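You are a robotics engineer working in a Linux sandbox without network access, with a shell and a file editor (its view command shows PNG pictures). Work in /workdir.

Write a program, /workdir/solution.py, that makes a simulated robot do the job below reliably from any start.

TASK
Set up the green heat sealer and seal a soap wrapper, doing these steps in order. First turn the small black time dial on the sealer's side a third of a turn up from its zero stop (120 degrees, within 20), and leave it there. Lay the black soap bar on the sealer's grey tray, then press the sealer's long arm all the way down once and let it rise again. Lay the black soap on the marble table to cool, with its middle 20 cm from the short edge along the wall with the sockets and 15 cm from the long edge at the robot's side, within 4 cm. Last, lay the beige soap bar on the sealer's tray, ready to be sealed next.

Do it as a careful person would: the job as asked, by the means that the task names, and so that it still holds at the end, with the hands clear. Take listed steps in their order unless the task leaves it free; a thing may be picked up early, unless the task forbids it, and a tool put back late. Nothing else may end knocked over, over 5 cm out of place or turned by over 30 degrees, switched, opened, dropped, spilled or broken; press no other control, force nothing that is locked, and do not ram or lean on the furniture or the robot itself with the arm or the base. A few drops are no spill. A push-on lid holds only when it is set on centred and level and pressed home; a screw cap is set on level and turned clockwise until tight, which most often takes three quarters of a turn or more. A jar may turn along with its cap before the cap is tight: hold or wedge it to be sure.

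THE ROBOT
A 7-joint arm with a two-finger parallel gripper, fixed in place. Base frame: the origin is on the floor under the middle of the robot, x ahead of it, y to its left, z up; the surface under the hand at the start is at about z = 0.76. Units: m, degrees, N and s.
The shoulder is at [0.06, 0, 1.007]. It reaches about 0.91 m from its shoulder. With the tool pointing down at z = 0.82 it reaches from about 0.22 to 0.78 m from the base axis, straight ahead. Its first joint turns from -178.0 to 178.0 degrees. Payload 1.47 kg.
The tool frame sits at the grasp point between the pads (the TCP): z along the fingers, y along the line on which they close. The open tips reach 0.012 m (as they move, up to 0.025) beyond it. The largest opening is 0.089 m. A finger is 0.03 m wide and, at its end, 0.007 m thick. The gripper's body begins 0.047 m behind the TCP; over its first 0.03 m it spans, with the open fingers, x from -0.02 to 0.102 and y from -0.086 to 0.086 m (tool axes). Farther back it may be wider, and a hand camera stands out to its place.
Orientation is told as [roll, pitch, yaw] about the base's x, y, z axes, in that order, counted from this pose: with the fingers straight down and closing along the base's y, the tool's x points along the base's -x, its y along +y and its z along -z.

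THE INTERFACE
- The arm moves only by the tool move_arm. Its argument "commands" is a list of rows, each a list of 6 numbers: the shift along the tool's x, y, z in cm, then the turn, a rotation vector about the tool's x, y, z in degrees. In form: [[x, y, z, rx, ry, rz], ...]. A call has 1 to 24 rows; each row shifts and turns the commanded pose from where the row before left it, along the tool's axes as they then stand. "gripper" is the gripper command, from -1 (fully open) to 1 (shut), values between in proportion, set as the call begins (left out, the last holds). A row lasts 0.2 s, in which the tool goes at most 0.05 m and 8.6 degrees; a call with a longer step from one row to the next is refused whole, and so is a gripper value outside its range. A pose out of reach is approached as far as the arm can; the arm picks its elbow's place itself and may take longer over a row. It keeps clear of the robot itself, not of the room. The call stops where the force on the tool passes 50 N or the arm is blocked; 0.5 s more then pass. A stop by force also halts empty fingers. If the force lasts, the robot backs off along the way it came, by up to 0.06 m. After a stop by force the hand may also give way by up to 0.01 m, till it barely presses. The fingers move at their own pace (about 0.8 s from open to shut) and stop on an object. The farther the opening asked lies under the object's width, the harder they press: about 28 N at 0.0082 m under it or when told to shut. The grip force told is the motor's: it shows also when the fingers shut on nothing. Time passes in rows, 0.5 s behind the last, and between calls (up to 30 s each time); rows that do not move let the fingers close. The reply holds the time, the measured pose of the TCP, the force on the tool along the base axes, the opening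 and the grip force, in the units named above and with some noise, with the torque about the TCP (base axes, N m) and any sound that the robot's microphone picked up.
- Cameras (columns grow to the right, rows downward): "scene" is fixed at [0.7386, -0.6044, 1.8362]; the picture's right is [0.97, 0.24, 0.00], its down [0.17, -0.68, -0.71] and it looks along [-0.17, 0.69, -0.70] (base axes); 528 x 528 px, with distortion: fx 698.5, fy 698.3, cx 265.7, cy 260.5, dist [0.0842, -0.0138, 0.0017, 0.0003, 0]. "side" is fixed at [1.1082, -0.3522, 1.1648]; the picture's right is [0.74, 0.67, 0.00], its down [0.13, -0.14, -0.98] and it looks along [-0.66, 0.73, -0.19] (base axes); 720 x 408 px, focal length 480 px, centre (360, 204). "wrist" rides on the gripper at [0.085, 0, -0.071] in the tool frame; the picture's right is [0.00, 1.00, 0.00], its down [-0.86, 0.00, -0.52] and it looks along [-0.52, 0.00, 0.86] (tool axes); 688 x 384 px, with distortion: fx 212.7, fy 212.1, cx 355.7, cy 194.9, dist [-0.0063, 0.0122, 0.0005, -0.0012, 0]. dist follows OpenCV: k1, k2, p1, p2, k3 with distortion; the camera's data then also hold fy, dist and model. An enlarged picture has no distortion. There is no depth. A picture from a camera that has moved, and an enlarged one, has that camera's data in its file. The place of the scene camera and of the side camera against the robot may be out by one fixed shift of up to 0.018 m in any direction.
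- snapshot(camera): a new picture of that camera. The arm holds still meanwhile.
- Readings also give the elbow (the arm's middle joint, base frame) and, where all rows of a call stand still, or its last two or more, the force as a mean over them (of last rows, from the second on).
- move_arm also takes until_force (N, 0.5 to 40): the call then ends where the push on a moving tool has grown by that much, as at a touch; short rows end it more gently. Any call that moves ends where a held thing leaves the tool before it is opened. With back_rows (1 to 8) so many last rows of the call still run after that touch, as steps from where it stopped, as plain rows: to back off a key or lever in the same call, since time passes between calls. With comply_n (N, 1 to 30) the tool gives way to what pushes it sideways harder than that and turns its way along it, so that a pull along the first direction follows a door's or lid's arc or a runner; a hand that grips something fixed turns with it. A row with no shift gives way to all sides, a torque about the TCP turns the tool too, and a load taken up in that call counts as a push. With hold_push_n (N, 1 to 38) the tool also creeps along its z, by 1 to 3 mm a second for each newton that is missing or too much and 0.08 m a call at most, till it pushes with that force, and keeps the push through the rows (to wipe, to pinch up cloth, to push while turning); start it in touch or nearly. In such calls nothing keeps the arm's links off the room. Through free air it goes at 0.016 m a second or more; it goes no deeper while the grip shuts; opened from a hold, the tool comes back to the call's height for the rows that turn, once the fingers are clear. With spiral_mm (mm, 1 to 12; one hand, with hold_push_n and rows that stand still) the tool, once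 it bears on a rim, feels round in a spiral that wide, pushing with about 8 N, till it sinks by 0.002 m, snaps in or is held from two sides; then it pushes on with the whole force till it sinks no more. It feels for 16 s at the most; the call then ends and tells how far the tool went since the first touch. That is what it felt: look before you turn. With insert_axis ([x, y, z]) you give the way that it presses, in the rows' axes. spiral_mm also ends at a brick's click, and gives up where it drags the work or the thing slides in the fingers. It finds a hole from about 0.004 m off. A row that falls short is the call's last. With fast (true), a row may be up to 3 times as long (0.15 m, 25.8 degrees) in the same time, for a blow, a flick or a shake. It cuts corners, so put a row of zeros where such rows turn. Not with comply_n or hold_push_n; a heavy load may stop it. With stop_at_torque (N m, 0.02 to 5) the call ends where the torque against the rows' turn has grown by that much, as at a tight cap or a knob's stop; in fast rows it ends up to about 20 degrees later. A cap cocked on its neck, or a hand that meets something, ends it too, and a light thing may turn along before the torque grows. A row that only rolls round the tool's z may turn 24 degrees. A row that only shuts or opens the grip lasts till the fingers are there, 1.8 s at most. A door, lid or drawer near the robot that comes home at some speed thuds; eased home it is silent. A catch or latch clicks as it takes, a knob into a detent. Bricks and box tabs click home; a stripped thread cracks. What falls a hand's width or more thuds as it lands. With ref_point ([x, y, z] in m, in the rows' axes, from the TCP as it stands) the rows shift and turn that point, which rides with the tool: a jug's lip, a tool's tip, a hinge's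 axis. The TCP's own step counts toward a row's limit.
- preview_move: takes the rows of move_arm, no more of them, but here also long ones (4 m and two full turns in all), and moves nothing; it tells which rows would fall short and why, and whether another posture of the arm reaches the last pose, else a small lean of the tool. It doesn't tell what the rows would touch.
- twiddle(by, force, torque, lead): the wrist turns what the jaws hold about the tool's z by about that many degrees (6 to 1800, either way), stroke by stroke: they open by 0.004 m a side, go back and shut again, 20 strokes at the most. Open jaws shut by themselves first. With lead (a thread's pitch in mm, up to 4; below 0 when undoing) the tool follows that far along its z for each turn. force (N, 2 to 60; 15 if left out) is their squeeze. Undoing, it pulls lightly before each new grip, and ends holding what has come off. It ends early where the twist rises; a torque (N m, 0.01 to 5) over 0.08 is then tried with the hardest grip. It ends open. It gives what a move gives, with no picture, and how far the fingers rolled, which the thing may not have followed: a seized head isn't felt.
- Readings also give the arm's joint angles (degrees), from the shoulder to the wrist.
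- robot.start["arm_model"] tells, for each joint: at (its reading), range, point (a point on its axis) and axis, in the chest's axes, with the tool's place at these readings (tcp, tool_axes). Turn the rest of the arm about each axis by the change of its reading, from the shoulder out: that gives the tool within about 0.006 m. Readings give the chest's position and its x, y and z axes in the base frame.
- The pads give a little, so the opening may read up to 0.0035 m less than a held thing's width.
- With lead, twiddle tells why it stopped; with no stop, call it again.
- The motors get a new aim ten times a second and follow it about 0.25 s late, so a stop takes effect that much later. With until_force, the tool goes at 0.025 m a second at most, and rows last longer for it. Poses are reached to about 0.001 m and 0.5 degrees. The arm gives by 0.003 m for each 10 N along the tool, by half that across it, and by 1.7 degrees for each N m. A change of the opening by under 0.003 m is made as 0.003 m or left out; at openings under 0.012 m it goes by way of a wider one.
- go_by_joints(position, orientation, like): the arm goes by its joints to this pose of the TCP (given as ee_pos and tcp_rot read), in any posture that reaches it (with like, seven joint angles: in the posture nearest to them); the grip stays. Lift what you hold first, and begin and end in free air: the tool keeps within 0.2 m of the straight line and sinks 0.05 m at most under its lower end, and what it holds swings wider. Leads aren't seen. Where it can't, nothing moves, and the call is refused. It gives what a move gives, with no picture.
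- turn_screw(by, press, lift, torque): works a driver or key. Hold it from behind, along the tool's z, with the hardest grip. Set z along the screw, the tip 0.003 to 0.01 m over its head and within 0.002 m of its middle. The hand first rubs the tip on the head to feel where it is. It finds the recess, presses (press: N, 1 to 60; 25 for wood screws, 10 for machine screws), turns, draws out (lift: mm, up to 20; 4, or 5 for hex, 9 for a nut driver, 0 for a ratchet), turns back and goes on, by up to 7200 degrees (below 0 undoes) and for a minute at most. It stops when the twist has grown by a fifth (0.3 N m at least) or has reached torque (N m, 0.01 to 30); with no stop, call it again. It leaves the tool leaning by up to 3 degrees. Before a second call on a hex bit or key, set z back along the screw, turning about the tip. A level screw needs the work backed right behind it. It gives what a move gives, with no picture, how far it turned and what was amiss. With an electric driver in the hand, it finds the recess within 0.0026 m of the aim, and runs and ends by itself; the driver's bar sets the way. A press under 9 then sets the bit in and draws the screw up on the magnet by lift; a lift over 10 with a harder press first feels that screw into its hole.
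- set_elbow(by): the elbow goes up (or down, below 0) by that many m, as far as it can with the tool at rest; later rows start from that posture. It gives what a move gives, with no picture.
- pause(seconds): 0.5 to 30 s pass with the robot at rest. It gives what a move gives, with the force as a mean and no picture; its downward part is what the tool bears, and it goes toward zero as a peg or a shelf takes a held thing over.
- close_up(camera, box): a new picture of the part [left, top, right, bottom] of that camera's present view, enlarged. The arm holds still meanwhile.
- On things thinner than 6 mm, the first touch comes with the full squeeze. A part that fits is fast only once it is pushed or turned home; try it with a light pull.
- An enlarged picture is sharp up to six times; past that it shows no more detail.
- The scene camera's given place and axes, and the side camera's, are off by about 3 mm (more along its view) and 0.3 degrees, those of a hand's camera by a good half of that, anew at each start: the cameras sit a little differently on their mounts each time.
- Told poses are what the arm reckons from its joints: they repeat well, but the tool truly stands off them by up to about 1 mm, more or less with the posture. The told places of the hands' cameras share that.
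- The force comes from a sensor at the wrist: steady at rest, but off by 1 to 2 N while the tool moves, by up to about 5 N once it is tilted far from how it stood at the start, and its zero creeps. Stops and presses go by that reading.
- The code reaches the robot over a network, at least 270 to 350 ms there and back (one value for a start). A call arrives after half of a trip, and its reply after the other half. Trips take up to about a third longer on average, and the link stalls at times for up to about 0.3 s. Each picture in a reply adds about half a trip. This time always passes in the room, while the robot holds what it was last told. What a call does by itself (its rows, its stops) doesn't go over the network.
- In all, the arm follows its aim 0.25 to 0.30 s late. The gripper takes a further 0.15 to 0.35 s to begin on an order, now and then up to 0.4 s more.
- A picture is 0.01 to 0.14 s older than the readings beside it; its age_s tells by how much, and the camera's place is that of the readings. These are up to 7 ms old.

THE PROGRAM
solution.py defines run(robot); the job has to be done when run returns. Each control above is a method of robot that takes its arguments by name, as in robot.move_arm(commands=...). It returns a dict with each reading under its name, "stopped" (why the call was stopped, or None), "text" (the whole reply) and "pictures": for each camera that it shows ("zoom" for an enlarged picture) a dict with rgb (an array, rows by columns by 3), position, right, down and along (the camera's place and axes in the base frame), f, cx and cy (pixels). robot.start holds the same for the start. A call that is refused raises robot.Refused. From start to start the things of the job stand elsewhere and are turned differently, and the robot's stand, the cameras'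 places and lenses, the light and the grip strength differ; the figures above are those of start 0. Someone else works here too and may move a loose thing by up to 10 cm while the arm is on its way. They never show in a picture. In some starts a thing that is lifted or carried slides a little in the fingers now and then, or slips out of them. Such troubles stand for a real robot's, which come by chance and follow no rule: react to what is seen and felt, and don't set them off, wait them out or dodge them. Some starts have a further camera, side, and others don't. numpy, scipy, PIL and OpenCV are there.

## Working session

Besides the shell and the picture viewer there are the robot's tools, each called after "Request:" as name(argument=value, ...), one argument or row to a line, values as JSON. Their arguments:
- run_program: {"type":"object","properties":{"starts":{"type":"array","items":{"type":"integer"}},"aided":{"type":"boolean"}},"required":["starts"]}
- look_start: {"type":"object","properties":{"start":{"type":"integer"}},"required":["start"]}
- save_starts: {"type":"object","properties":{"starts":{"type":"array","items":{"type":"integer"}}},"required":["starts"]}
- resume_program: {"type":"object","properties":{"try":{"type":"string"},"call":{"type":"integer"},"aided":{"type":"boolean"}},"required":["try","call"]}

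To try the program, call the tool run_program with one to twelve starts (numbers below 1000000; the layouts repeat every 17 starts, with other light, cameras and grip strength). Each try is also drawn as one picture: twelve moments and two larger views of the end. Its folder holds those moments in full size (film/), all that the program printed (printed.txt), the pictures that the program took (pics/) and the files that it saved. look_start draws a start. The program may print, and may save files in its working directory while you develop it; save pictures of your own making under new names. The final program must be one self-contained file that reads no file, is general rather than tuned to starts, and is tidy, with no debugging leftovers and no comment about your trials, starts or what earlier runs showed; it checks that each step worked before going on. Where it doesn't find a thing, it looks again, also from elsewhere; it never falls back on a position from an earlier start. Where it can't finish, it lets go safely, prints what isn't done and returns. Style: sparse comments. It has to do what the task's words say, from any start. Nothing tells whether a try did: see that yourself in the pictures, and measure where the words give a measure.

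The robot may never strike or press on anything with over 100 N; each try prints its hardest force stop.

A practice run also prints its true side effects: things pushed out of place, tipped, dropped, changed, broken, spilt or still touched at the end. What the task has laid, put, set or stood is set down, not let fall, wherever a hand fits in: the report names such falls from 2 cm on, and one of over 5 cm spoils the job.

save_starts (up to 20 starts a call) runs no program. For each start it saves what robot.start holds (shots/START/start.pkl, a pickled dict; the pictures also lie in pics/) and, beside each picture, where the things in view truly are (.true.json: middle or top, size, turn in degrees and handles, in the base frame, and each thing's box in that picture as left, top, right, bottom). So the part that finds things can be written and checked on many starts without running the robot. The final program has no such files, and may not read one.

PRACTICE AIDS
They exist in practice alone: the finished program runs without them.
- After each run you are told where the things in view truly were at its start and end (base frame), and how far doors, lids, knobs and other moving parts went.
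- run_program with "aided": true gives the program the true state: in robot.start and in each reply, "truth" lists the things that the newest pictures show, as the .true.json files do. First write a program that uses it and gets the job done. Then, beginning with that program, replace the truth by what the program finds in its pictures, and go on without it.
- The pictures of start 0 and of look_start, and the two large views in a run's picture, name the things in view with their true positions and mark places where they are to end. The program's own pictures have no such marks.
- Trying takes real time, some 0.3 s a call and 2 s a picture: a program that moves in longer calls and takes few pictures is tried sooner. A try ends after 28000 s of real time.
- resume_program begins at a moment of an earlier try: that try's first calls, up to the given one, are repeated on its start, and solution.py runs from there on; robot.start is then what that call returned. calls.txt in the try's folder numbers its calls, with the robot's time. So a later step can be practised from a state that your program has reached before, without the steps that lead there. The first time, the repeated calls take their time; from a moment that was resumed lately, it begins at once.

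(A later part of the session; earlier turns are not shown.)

```bash
cd /workdir && wc -l src/*.py && cat src/c_arm.py && cat build.sh && cat dev/hooks.py
```

```text
  161 src/a_geometry.py
  370 src/b_vision.py
  113 src/c_arm.py
  193 src/d_plan.py
  391 src/e_job.py
 1228 total


# --------------------------------------------------------------------- arm

def grip_command(opening):
    return float(np.clip(1 - 2 * opening / MAX_OPENING, -1, 1))


class Arm:
    """Moves the tool through lists of poses and keeps the latest readings."""

    def __init__(self, robot):
        self.robot = robot
        self.shoulder = np.add(robot.start["chest position"], robot.start["arm_model"]["point"][1])
        self.note(robot.start)

    def note(self, reply):
        R = Rotation.from_euler("xyz", reply["tcp_rot"], degrees=True).as_matrix()
        self.pose = Pose(np.array(reply["ee_pos"], float), R @ TOOL_AT_ZERO)
        self.opening, self.joints = reply["grip_width"], reply["joint angles"]
        self.force = np.array(reply.get("mean force", reply["ft_force"]), float)
        return not reply["stopped"]

    def azimuth(self, p):
        return bearing(p - self.shoulder)

    def twist(self, pose):
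        """The hand's heading counted from the arm's direction: roughly the last joint's angle."""
        return wrap(bearing(pose.R[:, 1]) + 90 - self.azimuth(pose.p))

    def span_and_bend(self, pose):
        """With the elbow up: the wrist's distance from the shoulder and the fingers' angle under the forearm."""
        fingers = pose.R[:, 2]
        wrist = pose.p - HAND_LENGTH * fingers - self.shoulder
        outward = unit(wrist * [1, 1, 0])
        wrist -= WRIST_OFFSET * unit(outward - (outward @ fingers) * fingers)
        span = np.linalg.norm(wrist)
        cosine = np.clip((span ** 2 + FOREARM ** 2 - UPPER_ARM ** 2) / (2 * span * FOREARM), -1, 1)
        forearm = bearing([wrist @ outward, wrist[2]]) - np.degrees(np.arccos(cosine)) - FOREARM_CRANK
        return span, forearm - bearing([fingers @ outward, fingers[2]])

    def bend(self, pose):
        return self.span_and_bend(pose)[1]

    def reaches(self, pose):
        """Within reach and clear of the straight wrist, where the joints wind themselves up."""
        span, bend = self.span_and_bend(pose)
        return 0.17 < span < 0.63 and bend > 8 and abs(self.twist(pose)) < 160

    def wound_up(self):
        return abs(self.joints[2]) > 55 or abs(self.joints[4]) > 100

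    def swung(self, pose, p):
        """The pose taken to another place with its twist kept."""
        return Pose(p, turn(Z, self.azimuth(p) - self.azimuth(pose.p)) @ pose.R)

    def between(self, a, b, step=0.035, degrees=7.0):
        """Poses from a to b that turn the way round which the last joint allows."""
        def angles(pose):
            heading, pitch, lean = Rotation.from_matrix(pose.R @ FLIP).as_euler("ZYX", degrees=True)
            azimuth = self.azimuth(pose.p)
            return np.array([azimuth + wrap(heading - azimuth), -pitch, lean])

        first, change = angles(a), angles(b) - angles(a)
        count = int(max(np.linalg.norm(b.p - a.p) / step, np.linalg.norm(change) / degrees)) + 1
        return [hand(a.p + (b.p - a.p) * k / count, *(first + change * k / count)) for k in range(1, count + 1)]

    def follow(self, poses, step=0.045, **options):
        """True if the tool came through without a stop and without falling short."""
        rows, places, at = [], [], self.pose
        for pose in poses:
            spin = Rotation.from_matrix(at.R.T @ pose.R).as_rotvec(degrees=True)
            count = int(max(np.linalg.norm(pose.p - at.p) / step, np.linalg.norm(spin) / 8.4)) + 1
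            for k in range(count):
                R = at.R @ Rotation.from_rotvec(spin * k / count, degrees=True).as_matrix()
                rows.append((np.r_[(pose.p - at.p) @ R * 100, spin] / count).tolist())
                places.append(at.p + (pose.p - at.p) * (k + 1) / count)
            at = pose
        for k in range(0, len(rows), 24):
            free = self.note(self.robot.move_arm(commands=rows[k:k + 24], **options))
            if not free or np.linalg.norm(self.pose.p - places[k:k + 24][-1]) > 0.008:
                return False
        return self.pose.angle_to(at) < 4

    def move(self, pose, step=0.035, **options):
        return self.follow(self.between(self.pose, pose, step), **options)

    def go_by_joints(self, pose):
        orientation = Rotation.from_matrix(pose.R @ TOOL_AT_ZERO).as_euler("xyz", degrees=True)
        elbow_up = [self.azimuth(pose.p), -20, 0, 110, 0, 75, -self.twist(pose)]
        try:
            return self.note(self.robot.go_by_joints(position=pose.p.tolist(), orientation=orientation.tolist(),
                                                     like=elbow_up))
        except self.robot.Refused:
            return self.move(pose)

    def grip(self, opening):
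        for _ in range(3):
            if self.note(self.robot.move_arm(commands=[[0] * 6], gripper=grip_command(opening))):
                break

    def steady_force(self, seconds=0.5):
        self.note(self.robot.pause(seconds=seconds))
        return self.force

    def picture(self):
        return Picture(self.robot.snapshot(camera="wrist")["pictures"]["wrist"], self.pose, self.opening)

    def close_up(self, picture, point, radius):
        half = radius * picture.focal / np.linalg.norm(point - picture.eye)
        middle = np.clip(picture.project(point), half, picture.size - half)
        frame = [int(v) for v in (*(middle - half), *(middle + half))]
        return Picture(self.robot.close_up(camera="wrist", box=frame)["pictures"]["zoom"], self.pose, self.opening)
#!/bin/sh
cd /workdir && cat src/a_geometry.py > solution.py && printf '\n' >> solution.py && cat src/[b-e]_*.py "$@" >> solution.py && python -m py_compile solution.py && wc -l solution.py


# ---- development hooks
import pickle as _pk, traceback as _tb
np.set_printoptions(precision=4, suppress=True, linewidth=220)
_LOG = open('dev.log', 'w'); _PICS = []; _ST = {'depth': 0, 'truth': [], 'n': 0}
def _log(*a): print('  ' * _ST['depth'] + ' '.join(str(x) for x in a), file=_LOG, flush=True)
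def _d(v):
    if isinstance(v, Pose):
        h, t, l = Rotation.from_matrix(v.R @ (FLIP if v.R[2, 2] < 0 and not isinstance(v, Box) else np.eye(3))).as_euler('ZYX', degrees=True)
        return '<%s h%.1f t%.1f l%.1f%s>' % (v.p, h, -t, l, ' w%.3f o%.3f' % (v.width, v.opening) if isinstance(v, Grasp) else '')
    if isinstance(v, dict): return '{' + ', '.join(k + ':' + _d(x) for k, x in v.items()) + '}'
    if isinstance(v, tuple): return '(' + ', '.join(_d(x) for x in v) + ')'
    if isinstance(v, (float, np.floating)): return '%.4f' % v
    if isinstance(v, (str, bool, np.bool_, int, type(None))): return str(v)
    return '.'
def _trace(owner, name, quiet=False):
    f = owner[name] if isinstance(owner, dict) else getattr(owner, name)
    def g(*a, **k):
        args = ' '.join(s for s in map(_d, a) if s != '.')
        if not quiet: _log('>', name, args)
        _ST['depth'] += 1
        try: r = f(*a, **k)
        finally: _ST['depth'] -= 1
        if quiet or r is not None: _log('<', name, [x for x in a if isinstance(x, str)] or '', _d(r))
        return r
    owner.__setitem__(name, g) if isinstance(owner, dict) else setattr(owner, name, g)
for _n in [n for n in vars(Job) if not n.startswith('_') and n not in ('dial_pose', 'dial_arc', 'press_pose', 'holding', 'sealer_views', 'table_views', 'aim', 'bars_at_dial', 'look', 'plan')]: _trace(Job, _n)
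for _n in ('find_sealer', 'find_dial', 'find_corner', 'find_soap', 'read_pointer', 'lever_angle'): _trace(globals(), _n, True)
_trace(Workplace, 'plan_grasp', True)
class _Proxy:
    def __init__(s, r): s._r = r; s.start = r.start; s.Refused = r.Refused; s.last = r.start
    def __getattr__(s, name):
        def call(**k):
            k = _inject(s, name, k)
            o = getattr(s._r, name)(**k); _ST['n'] += 1
            if 'ee_pos' in o:
                s.last = o
                _log('#%d' % _ST['n'], name[:5], len(k.get('commands', [])), {a: round(b, 2) for a, b in k.items() if a in ('gripper', 'until_force')} or '', 't', o['t'], o['ee_pos'], 'F', o.get('mean force', o['ft_force']), 'w', o['grip_width'], 'q', [round(q) for q in o['joint angles']], o.get('heard', ''), (o['stopped'] or '')[:110])
            else:
                tr = [(t['name'][:11], t.get('now', t.get('centre')), *([t['yaw'], t['tilt']] if 'yaw' in t else [])) for t in o.get('truth', []) if t['name'] in ('soap bar', 'sealer time dial', 'sealer arm')]
                _log('#%d' % _ST['n'], name, tr)
                _PICS.append((name, o.get('truth'), np.array(s.last['ee_pos']), Rotation.from_euler('xyz', s.last['tcp_rot'], degrees=True).as_matrix() @ TOOL_AT_ZERO, s.last['grip_width']))
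            return o
        return call
def _inject(proxy, name, k): return k
_run = run
def run(robot):
    try: _run(_Proxy(robot))
    except Exception: _log(_tb.format_exc()); print(_tb.format_exc()[-600:])
    _pk.dump(_PICS, open('log.pkl', 'wb'))
```

```bash
cd /workdir && cat src/e_job.py
```

```text
# --------------------------------------------------------------------- job

SURVEY_VIEWS = [hand([0.47, 0.03, 1.20], 0, 15), hand([0.55, 0.03, 1.22], 10, 28),
                hand([0.42, -0.12, 1.22], -20, 12), hand([0.42, 0.05, 1.12], 25, 15)]
DIAL_SWING = (-30.0, 10.0)  # the tray is in the hand's way beyond this
DIAL_OPENING = 0.034


def line(start, end, step):
    count = int(np.linalg.norm(end.p - start.p) / step) + 1
    return [end.shifted((start.p - end.p) * k / count) for k in range(count - 1, -1, -1)]


def carried_along(grasp, before, after):
    """The grasp moved as the bar's estimate has; the bar's two ends are alike."""
    spin = min((after.R @ np.diag(s) @ before.R.T for s in SIGNS if s.prod() > 0), key=lambda R: -np.trace(R))
    return replace(grasp, p=after.p + spin @ (grasp.p - before.p), R=spin @ grasp.R)


def other(colour):
    return COLOURS[1 - COLOURS.index(colour)]


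class Job:
    def __init__(self, robot):
        self.arm = Arm(robot)
        self.work = None
        self.held_width = None

    # Looking

    def survey(self):
        arm = self.arm
        arm.move(arm.swung(arm.pose, SURVEY_VIEWS[0].p), gripper=-1)
        for view in SURVEY_VIEWS:
            arm.go_by_joints(view)
            picture = arm.picture()
            marble = marble_colour(picture, [0.42, 0.03, TABLE_Z])
            sealer, match = find_sealer(picture, marble)
            corner = find_corner(picture, sealer) if match > 0.65 else None
            if corner:
                self.work = Workplace(arm, picture, marble, sealer, corner)
                return
        raise Unfinished("the sealer and the table's corner can't be seen")

    def unwind(self, shape):
        """High over the open table there is room to bring the joints back to their plain posture."""
        arm, high = self.arm, self.table_views()[0]
        arm.follow(self.work.route(arm.swung(arm.pose, high.p), shape, 0.03))
        if arm.pose.p[2] > TABLE_Z + 0.18:
            arm.go_by_joints(high)

    def travel(self, goal, opening=MAX_OPENING):
        shape = np.vstack([hand_shape(self.arm.opening), hand_shape(opening)])
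        for attempt in range(3):
            if attempt or self.arm.wound_up():
                self.unwind(shape)
            if self.arm.follow(self.work.route(goal, shape, 0.03), gripper=grip_command(opening)):
                return
        raise Unfinished("the arm can't get to where it has to be")

    def look(self, *colours):
        return self.work.spot_soaps(self.arm.picture(), colours or COLOURS)

    def sealer_views(self):
        return [self.work.sealer @ hand(*view) for view in
                (([-0.02, -0.13, 0.36], 0, 32), ([0.0, -0.14, 0.27], -90, -15), ([-0.12, -0.20, 0.42], 10, 30))]

    def table_views(self):
        return [self.work.corner @ hand(*view) for view in
                (([0.25, -0.38, 0.42], 0, 15), ([0.22, -0.22, 0.28], 0, 10), ([0.28, -0.62, 0.34], -20, 15))]

    def inspect_sealer(self):
        """Find the whole sealer afresh; returns the bars in sight and the lever's angle."""
        work = self.work
        for view in self.sealer_views():
            self.travel(view)
            picture = self.arm.picture()
            for guess in (work.sealer, None):
                sealer, match = find_sealer(picture, work.marble, guess)
                if match > 0.65:
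                    if np.linalg.norm(sealer.p - work.sealer.p) > 0.012 or sealer.angle_to(work.sealer) > 1.5:
                        work.sealer = sealer
                    return work.spot_soaps(picture, COLOURS), lever_angle(picture, work.marble, sealer)
        raise Unfinished("the sealer with its arm up can't be seen")

    def locate(self, colour):
        """Search for a bar from one view after another."""
        self.work.soaps.pop(colour, None)
        for view in self.table_views()[:1] + self.sealer_views()[:2] + self.table_views()[1:]:
            self.travel(view)
            if colour in self.look():
                return self.work.soaps[colour]
        raise Unfinished(f"the {colour} soap can't be found")

    def rise(self, opening):
        """Open the fingers and go straight up as far as there is room."""
        self.arm.grip(opening)
        self.held_width = None
        self.arm.move(self.arm.pose.shifted(CARRY_HEIGHT * Z), step=0.012)
        points, height = self.arm.pose(hand_shape(opening)), 0.0
        while height < HOVER - CARRY_HEIGHT and self.work.clearance(points + (height + 0.013) * Z, None) > 0.003:
            height += 0.013
        self.arm.move(self.arm.pose.shifted(height * Z))

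    # The dial

    def dial_pose(self, swing, back=0.0, standoff=0.003):
        """Fingers either side of the knob, slanting so that the hand's body clears the housing."""
        corner = np.array([-FINGER_HALF, 0, fingertip(2 * KNOB_RADIUS) + back])
        fingers = hand([0, -standoff, -0.002], -90, -25) @ Pose(-corner, np.eye(3))
        return self.work.sealer @ Pose(np.zeros(3), turn(Y, swing)) @ fingers

    def dial_arc(self, first, last, degrees):
        return [self.dial_pose(a) for a in np.linspace(first, last, int(abs(last - first) / degrees) + 2)[1:]]

    def read_dial(self, back):
        """Look at the dial from close by; returns its turn from the zero stop, or None."""
        work = self.work
        self.arm.move(self.dial_pose(0, back), gripper=grip_command(DIAL_OPENING + 0.012))
        picture = self.arm.picture()
        work.spot_soaps(picture, COLOURS)
        zoom = self.arm.close_up(picture, work.sealer.p, 0.05)
        sealer, match = find_dial(zoom, work.marble, work.sealer)
        if match < 0.55 or np.linalg.norm(sealer.p - work.sealer.p) > 0.025:
            return None
        # A picture tells distance less well than direction, so the table's height has half a say.
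        work.sealer = sealer.shifted((work.corner.p[2] + DIAL_HEIGHT - sealer.p[2]) / 2 * Z)
        pointer = read_pointer(zoom, sealer)
        return None if pointer is None else pointer - POINTER_AT_ZERO

    def feel_for_label(self, swing):
        """Touch the housing beside the knob with the fingertips to learn just how far away it is."""
        arm, work = self.arm, self.work
        start = self.dial_pose(swing, standoff=0.009)
        arm.move(self.dial_pose(swing, 0.04, 0.009), gripper=grip_command(DIAL_OPENING))
        if not arm.move(start, step=0.004, until_force=6):
            return False
        if arm.follow(line(arm.pose, self.dial_pose(swing, standoff=-0.006), 0.0007), until_force=2.5):
            return False
        inward = work.sealer.R[:, 1]
        work.sealer = work.sealer.shifted(inward * (inward @ (arm.pose.p - self.dial_pose(swing, standoff=0).p)))
        return arm.move(self.dial_pose(swing))

    def turn_dial(self, by):
        arm = self.arm
        strokes = int(abs(by) / (np.ptp(DIAL_SWING) + 2)) + 1
        first, last = sorted((DIAL_SWING[1] - abs(by) / strokes, DIAL_SWING[1]), reverse=by < 0)
        going = self.feel_for_label(first)
        for stroke in range(strokes):
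            if not going or (stroke and not arm.follow(self.dial_arc(last, first, 7))):
                break
            arm.grip(2 * KNOB_RADIUS - 0.004)
            going = (abs(arm.opening - 2 * KNOB_RADIUS) < 0.003
                     and arm.follow(self.dial_arc(first, last, 4), until_force=20))
            arm.grip(DIAL_OPENING)
        arm.move(arm.pose @ Pose(-0.04 * Z, np.eye(3)), step=0.01)

    def bars_at_dial(self):
        points = np.vstack([self.dial_pose(swing, back, 0.006)(hand_shape(DIAL_OPENING))
                            for swing in DIAL_SWING for back in (0, 0.03)])
        return [colour for colour, soap in self.work.soaps.items() if soap.distance(points).min() < 0.008]

    def set_dial(self):
        for _ in range(4):
            self.inspect_sealer()
            self.travel(self.dial_pose(0, 0.12), DIAL_OPENING + 0.012)
            if self.read_dial(0.12) is None:
                continue
            for _ in range(3):
                setting = None if self.bars_at_dial() else self.read_dial(0.045)
                if setting is None:
                    break
                if abs(setting - DIAL_TURN) < 7:
                    self.arm.move(self.dial_pose(0, 0.12))
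                    return
                self.turn_dial(DIAL_TURN - setting)
            self.arm.move(self.dial_pose(0, 0.12))
            for colour in self.bars_at_dial():
                self.put_aside(colour)
        raise Unfinished("the dial doesn't come to its setting")

    # The soap

    def holding(self):
        return self.held_width is not None and abs(self.arm.opening - self.held_width) < 0.006

    def aim(self, colour, grasp):
        """The grasp corrected by a new look at the bar; None if that has gone or lies too far off."""
        work, before = self.work, self.work.soaps[colour]
        if colour not in self.look():
            del work.soaps[colour]
            return None
        moved = carried_along(grasp, before, work.soaps[colour])
        close = np.linalg.norm(moved.p - grasp.p) < 0.012 and moved.angle_to(grasp) < 8
        return moved if close and work.grasp_crowding(colour, moved) < np.inf else None

    def pick(self, colour, grasp):
        """Close in on the bar, checking at each stage that it is still there; the final grasp or None."""
        arm, work = self.arm, self.work
        self.travel(grasp.shifted(HOVER * Z), grasp.opening)
        for _ in range(2):
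            grasp = self.aim(colour, grasp)
            if grasp is None or not arm.move(grasp.shifted(CARRY_HEIGHT * Z), step=0.015):
                return None
        if not arm.move(grasp, step=0.003, until_force=5):
            return None
        expected = work.soaps[colour]
        if np.linalg.norm(self.look(colour).get(colour, expected).p - expected.p) > 0.02:
            return None
        work.soaps[colour] = expected
        arm.grip(0.0)
        self.held_width = grasp.width
        return grasp if self.holding() else None

    def carry(self, colour, goal, shape):
        for attempt in range(3):
            if attempt == 2:
                self.unwind(shape)
            if not self.holding() or self.arm.follow(self.work.route(goal, shape, 0.018, colour)):
                return self.holding()
        raise Unfinished(f"the arm can't carry the {colour} soap to its place")

    def lower(self, pose):
        """Go down until the bar rests on something; returns how far above the pose that was."""
        arm, near = self.arm, pose.shifted(0.015 * Z)
        free = arm.steady_force()[2]
        for _ in range(3):
            way = line(arm.pose, near, 0.003) if arm.pose.p[2] > near.p[2] else [arm.pose]
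            touched = not arm.follow(way + line(way[-1], pose.shifted(-0.008 * Z), 0.0012), until_force=4)
            if not touched or not self.holding() or arm.steady_force()[2] - free > 0.7:
                break
        return arm.pose.p[2] - pose.p[2]

    def lay(self, colour, grasp, spots):
        """Carry the gripped bar to a spot and set it down; False if it left the fingers on the way."""
        arm, work = self.arm, self.work
        held = grasp.inverse() @ work.soaps.pop(colour)
        shape = np.vstack([hand_shape(grasp.width), held.samples()])
        arm.move(arm.pose.shifted(CARRY_HEIGHT * Z), step=0.008)
        for choice in (spots, spots, work.spare_spots(), work.spare_spots()):
            _, pose = work.plan_placing(colour, grasp, held, choice)
            if pose is None:
                continue
            if not self.carry(colour, pose.shifted(CARRY_HEIGHT * Z), shape):
                return False
            self.look(other(colour))
            if work.placing_crowding(colour, pose, held, grasp.width) == np.inf:
                continue
            if self.lower(pose) < 0.019 or not self.holding():
                return self.holding()
            arm.move(pose.shifted(CARRY_HEIGHT * Z), step=0.008)
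        raise Unfinished(f"there is no free place for the {colour} soap")

    def transfer(self, colour, grasp, spots):
        """One go at moving a bar; returns where it is then seen to lie if it was properly set down."""
        taken = self.pick(colour, grasp)
        if taken is None:
            self.work.failed_grasps.append(grasp)
        laid = taken is not None and self.lay(colour, taken, spots)
        if self.held_width or self.arm.pose.p[2] < grasp.p[2] + HOVER / 2:
            self.rise(release_opening(grasp.width) if taken else grasp.opening)
            if colour not in self.look():
                self.locate(colour)
        return self.work.soaps[colour] if laid else None

    def plan(self, colour, spots):
        if colour not in self.work.soaps:
            self.locate(colour)
        return self.work.plan_grasp(colour, spots)

    def put_aside(self, colour):
        for _ in range(6):
            spots = self.work.spare_spots()
            grasp = self.plan(colour, spots)
            if grasp is None:
                break
            if self.transfer(colour, grasp, spots):
                return
        raise Unfinished(f"the {colour} soap can't be taken up")

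    def bring(self, colour, spots, in_place):
        soaps = self.work.soaps
        for _ in range(12):
            grasp = self.plan(colour, spots())
            if grasp is None:
                places = [spots()[0][1], soaps[colour].p]
                neighbour = soaps.get(other(colour))
                in_the_way = neighbour is not None and neighbour.distance(np.array(places)).min() < 0.075
                self.put_aside(other(colour) if in_the_way else colour)
                continue
            soap = self.transfer(colour, grasp, spots())
            if soap and in_place(soap):
                return
        raise Unfinished(f"the {colour} soap doesn't get to its place")

    def load(self, colour):
        self.bring(colour, self.work.tray_spots, self.work.on_tray)

    def cool(self):
        self.bring("black", self.work.cooling_spots, self.work.cooling)

    # The lever

    def press_pose(self, angle, above=0.0):
        """The edge of the shut fingertips on the lever's handle, slanting no more than the reach needs."""
        def on_handle(lever, gap, tilt):
            edge = hand(lever_frame(lever)([HANDLE_REACH, 0, HANDLE_TOP + gap]), 15, tilt)
            return self.work.sealer @ edge @ Pose(np.array([FINGER_HALF, 0, -fingertip(0)]), np.eye(3))

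        return on_handle(angle, above, next((t for t in (40, 48, 56) if self.arm.reaches(on_handle(0, 0, t))), 62))

    def touch_handle(self):
        """With the black soap seen on the tray, bring the fingertips down onto the handle."""
        arm, work = self.arm, self.work
        for _ in range(5):
            seen, _ = self.inspect_sealer()
            if not work.on_tray(seen.get("black") or self.locate("black")):
                self.load("black")
                continue
            self.travel(self.press_pose(LEVER_RAISED, 0.04), 0.0)
            arm.move(self.press_pose(LEVER_RAISED, 0.015), step=0.01, until_force=5)
            touched = not arm.move(self.press_pose(LEVER_RAISED - 3), step=0.002, until_force=2)
            if touched and abs(arm.pose.p[2] - self.press_pose(LEVER_RAISED).p[2]) < 0.008:
                return
            arm.move(self.press_pose(LEVER_RAISED, 0.04), step=0.01)
        raise Unfinished("the sealer's handle can't be felt")

    def press_home(self):
        """Follow the lever's arc down and ease on until it bears on the housing; True if it does."""
        arm = self.arm
        arm.follow([self.press_pose(a) for a in np.arange(LEVER_RAISED - 1, 0, -1)], until_force=15)
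        spring = arm.steady_force()[2]
        for _ in range(5):
            arm.move(arm.pose.shifted(-0.007 * Z), step=0.0005)
            if arm.steady_force(1.0)[2] - spring > 3.5:
                return arm.pose.p[2] - self.press_pose(0).p[2] < 0.007
        return False

    def seal(self):
        arm = self.arm
        self.touch_handle()
        home = self.press_home()
        rising = [self.press_pose(a) for a in np.arange(1, LEVER_RAISED + 1, 1.5)]
        arm.follow([pose for pose in rising if pose.p[2] > arm.pose.p[2]])
        arm.move(self.press_pose(LEVER_RAISED, 0.05), step=0.01)
        if not home:
            raise Unfinished("the sealer's arm doesn't go all the way down")
        if self.inspect_sealer()[1] < LEVER_RAISED - 6:
            raise Unfinished("the sealer's arm hasn't risen again")

    # The end

    def check_result(self):
        work = self.work
        for _ in range(3):
            if not work.cooling(self.locate("black")):
                self.cool()
            elif not work.on_tray(self.inspect_sealer()[0].get("beige") or self.locate("beige")):
                self.load("beige")
            else:
                return
        raise Unfinished("the soaps don't stay in their places")

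    def let_go(self):
        arm = self.arm
        if self.holding():
            arm.move(arm.pose.shifted(-0.15 * Z), step=0.002, until_force=4)
        if self.held_width:
            self.rise(release_opening(self.held_width))


def run(robot):
    job = Job(robot)
    steps = [("find the sealer and the table", job.survey),
             ("set the dial", job.set_dial),
             ("lay the black soap on the tray", lambda: job.load("black")),
             ("press the sealer's arm", job.seal),
             ("lay the black soap out to cool", job.cool),
             ("lay the beige soap on the tray", lambda: job.load("beige")),
             ("check that both soaps are in place", job.check_result)]
    for number, (_, step) in enumerate(steps):
        try:
            step()
        except (Unfinished, robot.Refused) as trouble:
            job.let_go()
            print(f"Stopped: {trouble}. Not done: {'; '.join(name for name, _ in steps[number:])}.")
            return
    print("Done: the dial is set, the black soap is sealed and cooling, the beige soap is on the tray.")
```

```bash
cd /workdir && cat src/a_geometry.py && cat src/d_plan.py
```

```text
"""Set the heat sealer's dial, seal the black soap, lay it out to cool and load the beige one."""
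from dataclasses import dataclass, replace
from functools import lru_cache
from itertools import product

import cv2
import numpy as np
from scipy.optimize import minimize
from scipy.spatial.transform import Rotation

TABLE_Z = 0.76
DIAL_TURN = 120.0
COOL_FROM_WALL_EDGE, COOL_FROM_NEAR_EDGE, COOL_TOLERANCE = 0.20, 0.15, 0.04

WALL_GAP, PLUG_DEPTH, CLUTTER_HEIGHT = 0.022, 0.038, 0.035

SOAP = np.array([0.080, 0.055, 0.024])
BAND = 0.040
COLOURS = ("black", "beige")

# The sealer's own frame: origin in the middle of the dial's label, x from the hinge
# to the handle, y into the housing, z up.
DIAL_HEIGHT, LABEL_HALF, KNOB_RADIUS, KNOB_LENGTH = 0.030, 0.020, 0.011, 0.015
ROUNDING = 0.0035
HINGE = np.array([-0.035, 0.040, 0.055])
POINTER_AT_ZERO = -120.0
LEVER_RAISED, HANDLE_REACH, HANDLE_TOP = 22.0, 0.245, 0.031
TRAY_LO, TRAY_HI = np.array([0.060, -0.154, -0.030]), np.array([0.210, 0.028, 0.028])

UPPER_ARM, FOREARM, FOREARM_CRANK, WRIST_OFFSET, HAND_LENGTH = 0.298, 0.351, 12.75, 0.076, 0.247
MAX_OPENING, FINGER_HALF = 0.089, 0.015
TILTS = (-50, -40, -25, -12, 0, 10, 18, 26, 35, 45)
HOVER, CARRY_HEIGHT, EASY_BEND = 0.10, 0.035, 22.0
AMPLE, TIGHT_PLACING, TIGHT_GRASPING = 0.022, 0.008, 0.003
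OPEN_TABLE = np.array([0.27, -0.28, 0.0])  # from the table's corner

X, Y, Z = np.eye(3)
FLIP, TOOL_AT_ZERO = np.diag([1.0, -1.0, -1.0]), np.diag([-1.0, 1.0, -1.0])
SIGNS = np.array(list(product((-1.0, 1.0), repeat=3)))


class Unfinished(Exception):
    pass


# ---------------------------------------------------------------- geometry

def turn(axis, degrees):
    return Rotation.from_rotvec(np.asarray(axis) * np.radians(degrees)).as_matrix()


def wrap(degrees, period=360.0):
    return (degrees + period / 2) % period - period / 2


def unit(v):
    return v / np.linalg.norm(v)


def bearing(v):
    return float(np.degrees(np.arctan2(v[1], v[0])))


@dataclass
class Pose:
    p: np.ndarray
    R: np.ndarray

    def __call__(self, points):
        return np.asarray(points, float) @ self.R.T + self.p

    def __matmul__(self, other):
        return replace(other, p=self(other.p), R=self.R @ other.R)

    def inverse(self):
        return Pose(-self.R.T @ self.p, self.R.T)

    def shifted(self, by):
        return replace(self, p=self.p + by)

    def angle_to(self, other):
        return np.degrees(Rotation.from_matrix(self.R.T @ other.R).magnitude())


@dataclass
class Box(Pose):
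    half: np.ndarray

    def corners(self):
        return self(SIGNS * self.half)

    def distance(self, points):
        d = np.abs((points - self.p) @ self.R) - self.half
        return np.linalg.norm(np.maximum(d, 0), axis=-1) + np.minimum(d.max(-1), 0)

    def grown(self, by):
        return replace(self, half=self.half + by)

    def samples(self, spacing=0.014):
        grid = [np.linspace(-h, h, int(np.ceil(2 * h / spacing)) + 1) for h in self.half]
        points = np.array(list(product(*grid)))
        return self(points[np.isclose(np.abs(points), self.half).sum(1) >= 2])


def level(p, yaw=0.0):
    return Pose(np.array(p, float), turn(Z, yaw))


def box(lo, hi):
    lo, hi = np.array(lo, float), np.array(hi, float)
    return Box((lo + hi) / 2, np.eye(3), np.abs(hi - lo) / 2)


def hand(p, heading, tilt=0.0, lean=0.0):
    """Tool pose with the camera side toward `heading` and the fingers tilted that way."""
    R = Rotation.from_euler("ZYX", [heading, -tilt, lean], degrees=True).as_matrix()
    return Pose(np.array(p, float), R @ FLIP)


def fingertip(opening):
    """How far the tips reach beyond the TCP: the fingers swing on links."""
    return np.sqrt(0.055 ** 2 - (opening / 2 - 0.009) ** 2) - 0.030


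def finger_boxes(opening):
    tip, gap = fingertip(opening), opening / 2
    parts = [box([-0.022, -0.052, -0.077], [0.022, 0.052, -0.045])]
    for s in (-1, 1):
        parts += [box([-FINGER_HALF, s * gap, tip - 0.04], [FINGER_HALF, s * (gap + 0.007), tip]),
                  box([-0.008, s * gap, tip - 0.04], [0.008, s * (gap + 0.013), tip - 0.014]),
                  box([-0.013, s * gap, tip - 0.055], [0.013, s * (gap + 0.024), tip - 0.038]),
                  box([-0.010, s * 0.01, -0.085], [0.010, s * (gap + 0.045), tip - 0.053])]
    return parts


HAND_BACK = [box([-0.038, -0.050, -0.150], [0.038, 0.050, -0.077]),
             box([-0.045, -0.045, -0.290], [0.045, 0.045, -0.150]),
             box([-0.066, -0.020, -0.125], [-0.035, 0.020, -0.075]),
             box([0.072, -0.014, -0.096], [0.104, 0.014, -0.060]),
             box([0.038, -0.005, -0.125], [0.075, 0.005, -0.085])]


def lever_frame(angle):
    return Pose(HINGE, turn(-Y, angle))


@lru_cache(maxsize=None)
def sealer_boxes(angle=LEVER_RAISED):
    lever = lever_frame(angle)
    return {"housing": box([-0.055, 0, -0.025], [0.265, 0.080, 0.025]),
            "label": box([-LABEL_HALF, -0.001, -LABEL_HALF], [LABEL_HALF, 0, LABEL_HALF]),
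            "sticker": box([0.205, -0.001, -0.012], [0.259, 0, 0.012]),
            "knob": box([-KNOB_RADIUS, -KNOB_LENGTH, -KNOB_RADIUS], [KNOB_RADIUS, 0, KNOB_RADIUS]),
            "strip": box([0.025, 0.030, 0.025], [0.245, 0.050, 0.032]),
            "tray": box([*TRAY_LO[:2], 0.025], TRAY_HI),
            "cheeks": box([-0.056, 0.007, 0.021], [-0.013, 0.073, 0.073]),
            "pressure bar": lever @ box([0.06, -0.008, -0.023], [0.28, 0.008, -0.012]),
            "lever": lever @ box([-0.018, -0.021, -0.012], [0.302, 0.021, 0.009]),
            "handle": lever @ box([0.225, -0.026, 0.014], [0.295, 0.026, HANDLE_TOP])}




# ---------------------------------------------------------------- planning

@dataclass
class Grasp(Pose):
    width: float
    opening: float


@lru_cache(maxsize=None)
def hand_points(millimetres):
    return np.vstack([part.samples() for part in finger_boxes(millimetres / 1000)]
                     + [part.grown(0.004).samples(0.02) for part in HAND_BACK])


def hand_shape(opening):
    return hand_points(round(opening * 1000))


def release_opening(width):
    return min(width + 0.014, MAX_OPENING)


def cheapest(options, further_cost):
    """Branch and bound over (cost, option) pairs; returns the best total and its option."""
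    best, choice = np.inf, None
    for cost, option in sorted(options, key=lambda pair: pair[0]):
        if cost >= best:
            break
        total = cost + further_cost(option, best - cost)
        if total < best:
            best, choice = total, option
    return best, choice


class Workplace:
    """What has been seen of the table, and ways for the hand to move there without a bump."""

    def __init__(self, arm, picture, marble, sealer, corner):
        self.arm, self.marble, self.sealer, self.corner = arm, marble, sealer, corner
        self.soaps, self.failed_grasps = {}, []
        self.spot_soaps(picture, COLOURS)
        self.plugs = find_plugs(picture, corner)
        self.clutter = find_clutter(picture, marble, corner, self.boxes())

    def spot_soaps(self, picture, colours):
        seen = {}
        for colour in colours:
            soap, match = find_soap(picture, self.marble, colour, self.sealer)
            jumped = soap and colour in self.soaps and np.linalg.norm(soap.p - self.soaps[colour].p) > 0.12
            if match > (0.7 if jumped else 0.6):
                seen[colour] = self.soaps[colour] = soap
        return seen

    def boxes(self, without=None):
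        soaps = [soap for colour, soap in self.soaps.items() if colour != without]
        return [self.sealer @ part for part in sealer_boxes().values()] + soaps

    def above_support(self, points):
        tray = self.sealer @ box(TRAY_LO, TRAY_HI)
        return min(points[:, 2].min() - self.corner.p[2], tray.distance(points).min())

    def wall_room(self, points):
        return WALL_GAP - self.corner.inverse()(points)[:, 1].max()

    def clearance(self, points, without):
        """Room to the sides, for a hand that works close over the table or the tray."""
        parts = dict(sealer_boxes(), tray=box(TRAY_LO, TRAY_HI - 0.018 * Z))
        local = self.sealer.inverse()(points)
        return min(self.wall_room(points),
                   self.plugs.distance(points).min(),
                   self.clutter.distance(points).min() + TIGHT_PLACING,
                   *(part.distance(local).min() for part in parts.values()),
                   *(soap.distance(points).min() for colour, soap in self.soaps.items() if colour != without))

    def crowding(self, pose, shape, without, least):
        """Cost of coming down to the pose and rising from it; infinite if that can't be done."""
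        if not (self.arm.reaches(pose) and self.arm.reaches(pose.shifted(HOVER * Z))):
            return np.inf
        points, room = pose(shape), AMPLE
        for height in np.linspace(0, HOVER, 4):
            room = min(room, self.clearance(points + height * Z, without))
            if room < least:
                return np.inf
        return 1 - room / AMPLE + max(EASY_BEND - self.arm.bend(pose), 0) / 40

    def grasps(self, soap):
        heights = soap.corners()[:, 2]
        tips = max(heights.min() + 0.004, heights.max() - 0.033)
        for axis, sign, tilt, shift in product((1, 0), (1, -1), TILTS, (0, -0.012, 0.012)):
            closing, width = sign * soap.R[:, axis], SOAP[axis]
            if abs(closing[2]) > 0.4:
                continue
            forward = unit(np.cross(Z, closing))
            R = np.column_stack([forward, closing, np.cross(forward, closing)]) @ turn(Y, tilt)
            p = soap.p + shift * forward - (fingertip(width) - 0.010) * R[:, 2]
            p[2] = tips - fingertip(width) * R[2, 2] + np.abs(R[2, :2]) @ [FINGER_HALF, width / 2 + 0.007]
            for opening in sorted({min(width + gap, MAX_OPENING) for gap in (0.011, 0.016, 0.022)}):
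                grasp = Grasp(p, R, width, opening)
                cost = (((tilt - 18) / 40) ** 2 + ((width + 0.022 - opening) / 0.02) ** 2 + 25 * abs(shift)
                        + 0.3 * (axis == 0) + abs(self.arm.twist(grasp)) / 1000)
                tried = sum(grasp.angle_to(old) < 15 and np.linalg.norm(p - old.p) < 0.01
                            for old in self.failed_grasps)
                yield cost + 0.6 * tried, grasp

    def grasp_crowding(self, colour, grasp):
        shape = hand_shape(grasp.opening)
        if (self.above_support(grasp(hand_shape(grasp.width))) < 0.002
                or self.soaps[colour].distance(grasp(shape)).min() < 0.003):
            return np.inf
        return self.crowding(grasp, shape, colour, TIGHT_GRASPING)

    def placing_crowding(self, colour, pose, held, width):
        if not self.arm.reaches(pose) or self.above_support(pose(hand_shape(width))) < 0.002:
            return np.inf
        shape = np.vstack([hand_shape(release_opening(width)), held.samples()])
        return self.crowding(pose, shape, colour, TIGHT_PLACING)

    def plan_placing(self, colour, grasp, held, spots):
        """The best (cost, tool pose) that lays the held bar flat on one of the (cost, place) spots."""
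        flat = min((np.eye(3), FLIP), key=lambda R: (R @ held.R.T)[2, 2])
        options = []
        for (cost, spot), yaw in product(spots, range(0, 360, 15)):
            pose = Pose(spot + SOAP[2] / 2 * Z, turn(Z, yaw) @ flat) @ held.inverse()
            options.append((cost + abs(self.arm.twist(pose) - self.arm.twist(grasp)) / 1500, pose))
        return cheapest(options, lambda pose, _: self.placing_crowding(colour, pose, held, grasp.width))

    def plan_grasp(self, colour, spots):
        soap, hopeless = self.soaps[colour], set()

        def further_cost(grasp, budget):
            held = grasp.inverse() @ soap
            grip = (*np.round(held.p, 3), *np.round(np.abs(held.R[2]), 2))
            cost = np.inf if grip in hopeless else self.grasp_crowding(colour, grasp)
            if cost < budget:
                cost += self.plan_placing(colour, grasp, held, spots)[0]
                if cost == np.inf:
                    hopeless.add(grip)
            return cost

        return cheapest(self.grasps(soap), further_cost)[1]

    def route(self, goal, shape, margin, without=None):
        """Poses to the goal that rise over what is in the way and keep from sweeping along the wall."""
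        start, boxes = self.arm.pose, self.boxes(without)
        poses = self.arm.between(start, goal, 0.028)
        far = np.linalg.norm((goal.p - start.p)[:2]) > 0.12 or start.angle_to(goal) > 30
        if far and min(self.wall_room(pose(shape)) for pose in poses) < PLUG_DEPTH + margin:
            hub = np.array([*self.corner(OPEN_TABLE)[:2], min(start.p[2], goal.p[2])])
            stops = [start, self.arm.swung(start, hub), self.arm.swung(goal, hub), goal]
            poses = [pose for a, b in zip(stops, stops[1:]) for pose in self.arm.between(a, b, 0.028)]

        def room(points):
            return min(self.above_support(points), *(part.distance(points).min() for part in boxes + [self.clutter]))

        ends = [(end.p, room(end(shape))) for end in (start, goal)]
        bend = min(EASY_BEND, self.arm.bend(start), self.arm.bend(goal)) - 4
        heights = []
        for pose in poses:
            needed = min(margin, *(gap + 0.25 * np.linalg.norm(pose.p - p) for p, gap in ends)) - 0.002
            raised = (pose.shifted(h * Z) for h in np.arange(0, 0.3, 0.005))
            free = next((up for up in raised if room(up(shape)) >= needed and self.arm.bend(up) >= bend), None)
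            if free is None:
                raise Unfinished("there is no free way for the hand")
            heights.append(free.p[2] - pose.p[2])
        lifts = [max(heights[max(k - 1, 0):k + 2]) for k in range(len(poses))]
        return [pose.shifted(lift * Z) for pose, lift in zip(poses, lifts)] + [goal]

    def tray_spots(self):
        return [(20 * abs(y + 0.06) + 10 * abs(x - 0.132), self.sealer([x, y, TRAY_HI[2]]))
                for x, y in ((0.132, -0.06), (0.132, -0.072), (0.122, -0.072))]

    def cooling_place(self):
        return self.corner([COOL_FROM_NEAR_EDGE, -COOL_FROM_WALL_EDGE, 0])

    def cooling_spots(self):
        return [(0.0, self.cooling_place())] + [(0.45, self.cooling_place() + turn(Z, a) @ [0.012, 0, 0])
                                                for a in range(0, 360, 60)]

    def spare_spots(self):
        """Places on the open table, away from the cooling place, to put a bar down for a while."""
        spots = [self.corner(OPEN_TABLE + [x, y, 0]) for x, y in product((-0.06, 0), (0, -0.06, -0.12, -0.18))]
        return [(np.linalg.norm(spot - self.corner(OPEN_TABLE)), spot) for spot in spots
                if np.linalg.norm(spot - self.cooling_place()) > 0.14]

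    def on_tray(self, soap):
        corners = self.sealer.inverse()(soap.corners())
        inside = np.all(corners[:, :2] > TRAY_LO[:2] + 0.005) and np.all(corners[:, :2] < [TRAY_HI[0] - 0.005, 0.015])
        return inside and abs(corners[:, 2].max() - TRAY_HI[2] - SOAP[2]) < 0.015

    def cooling(self, soap):
        return np.linalg.norm(soap.p - self.cooling_place() - SOAP[2] / 2 * Z) < 0.6 * COOL_TOLERANCE
```

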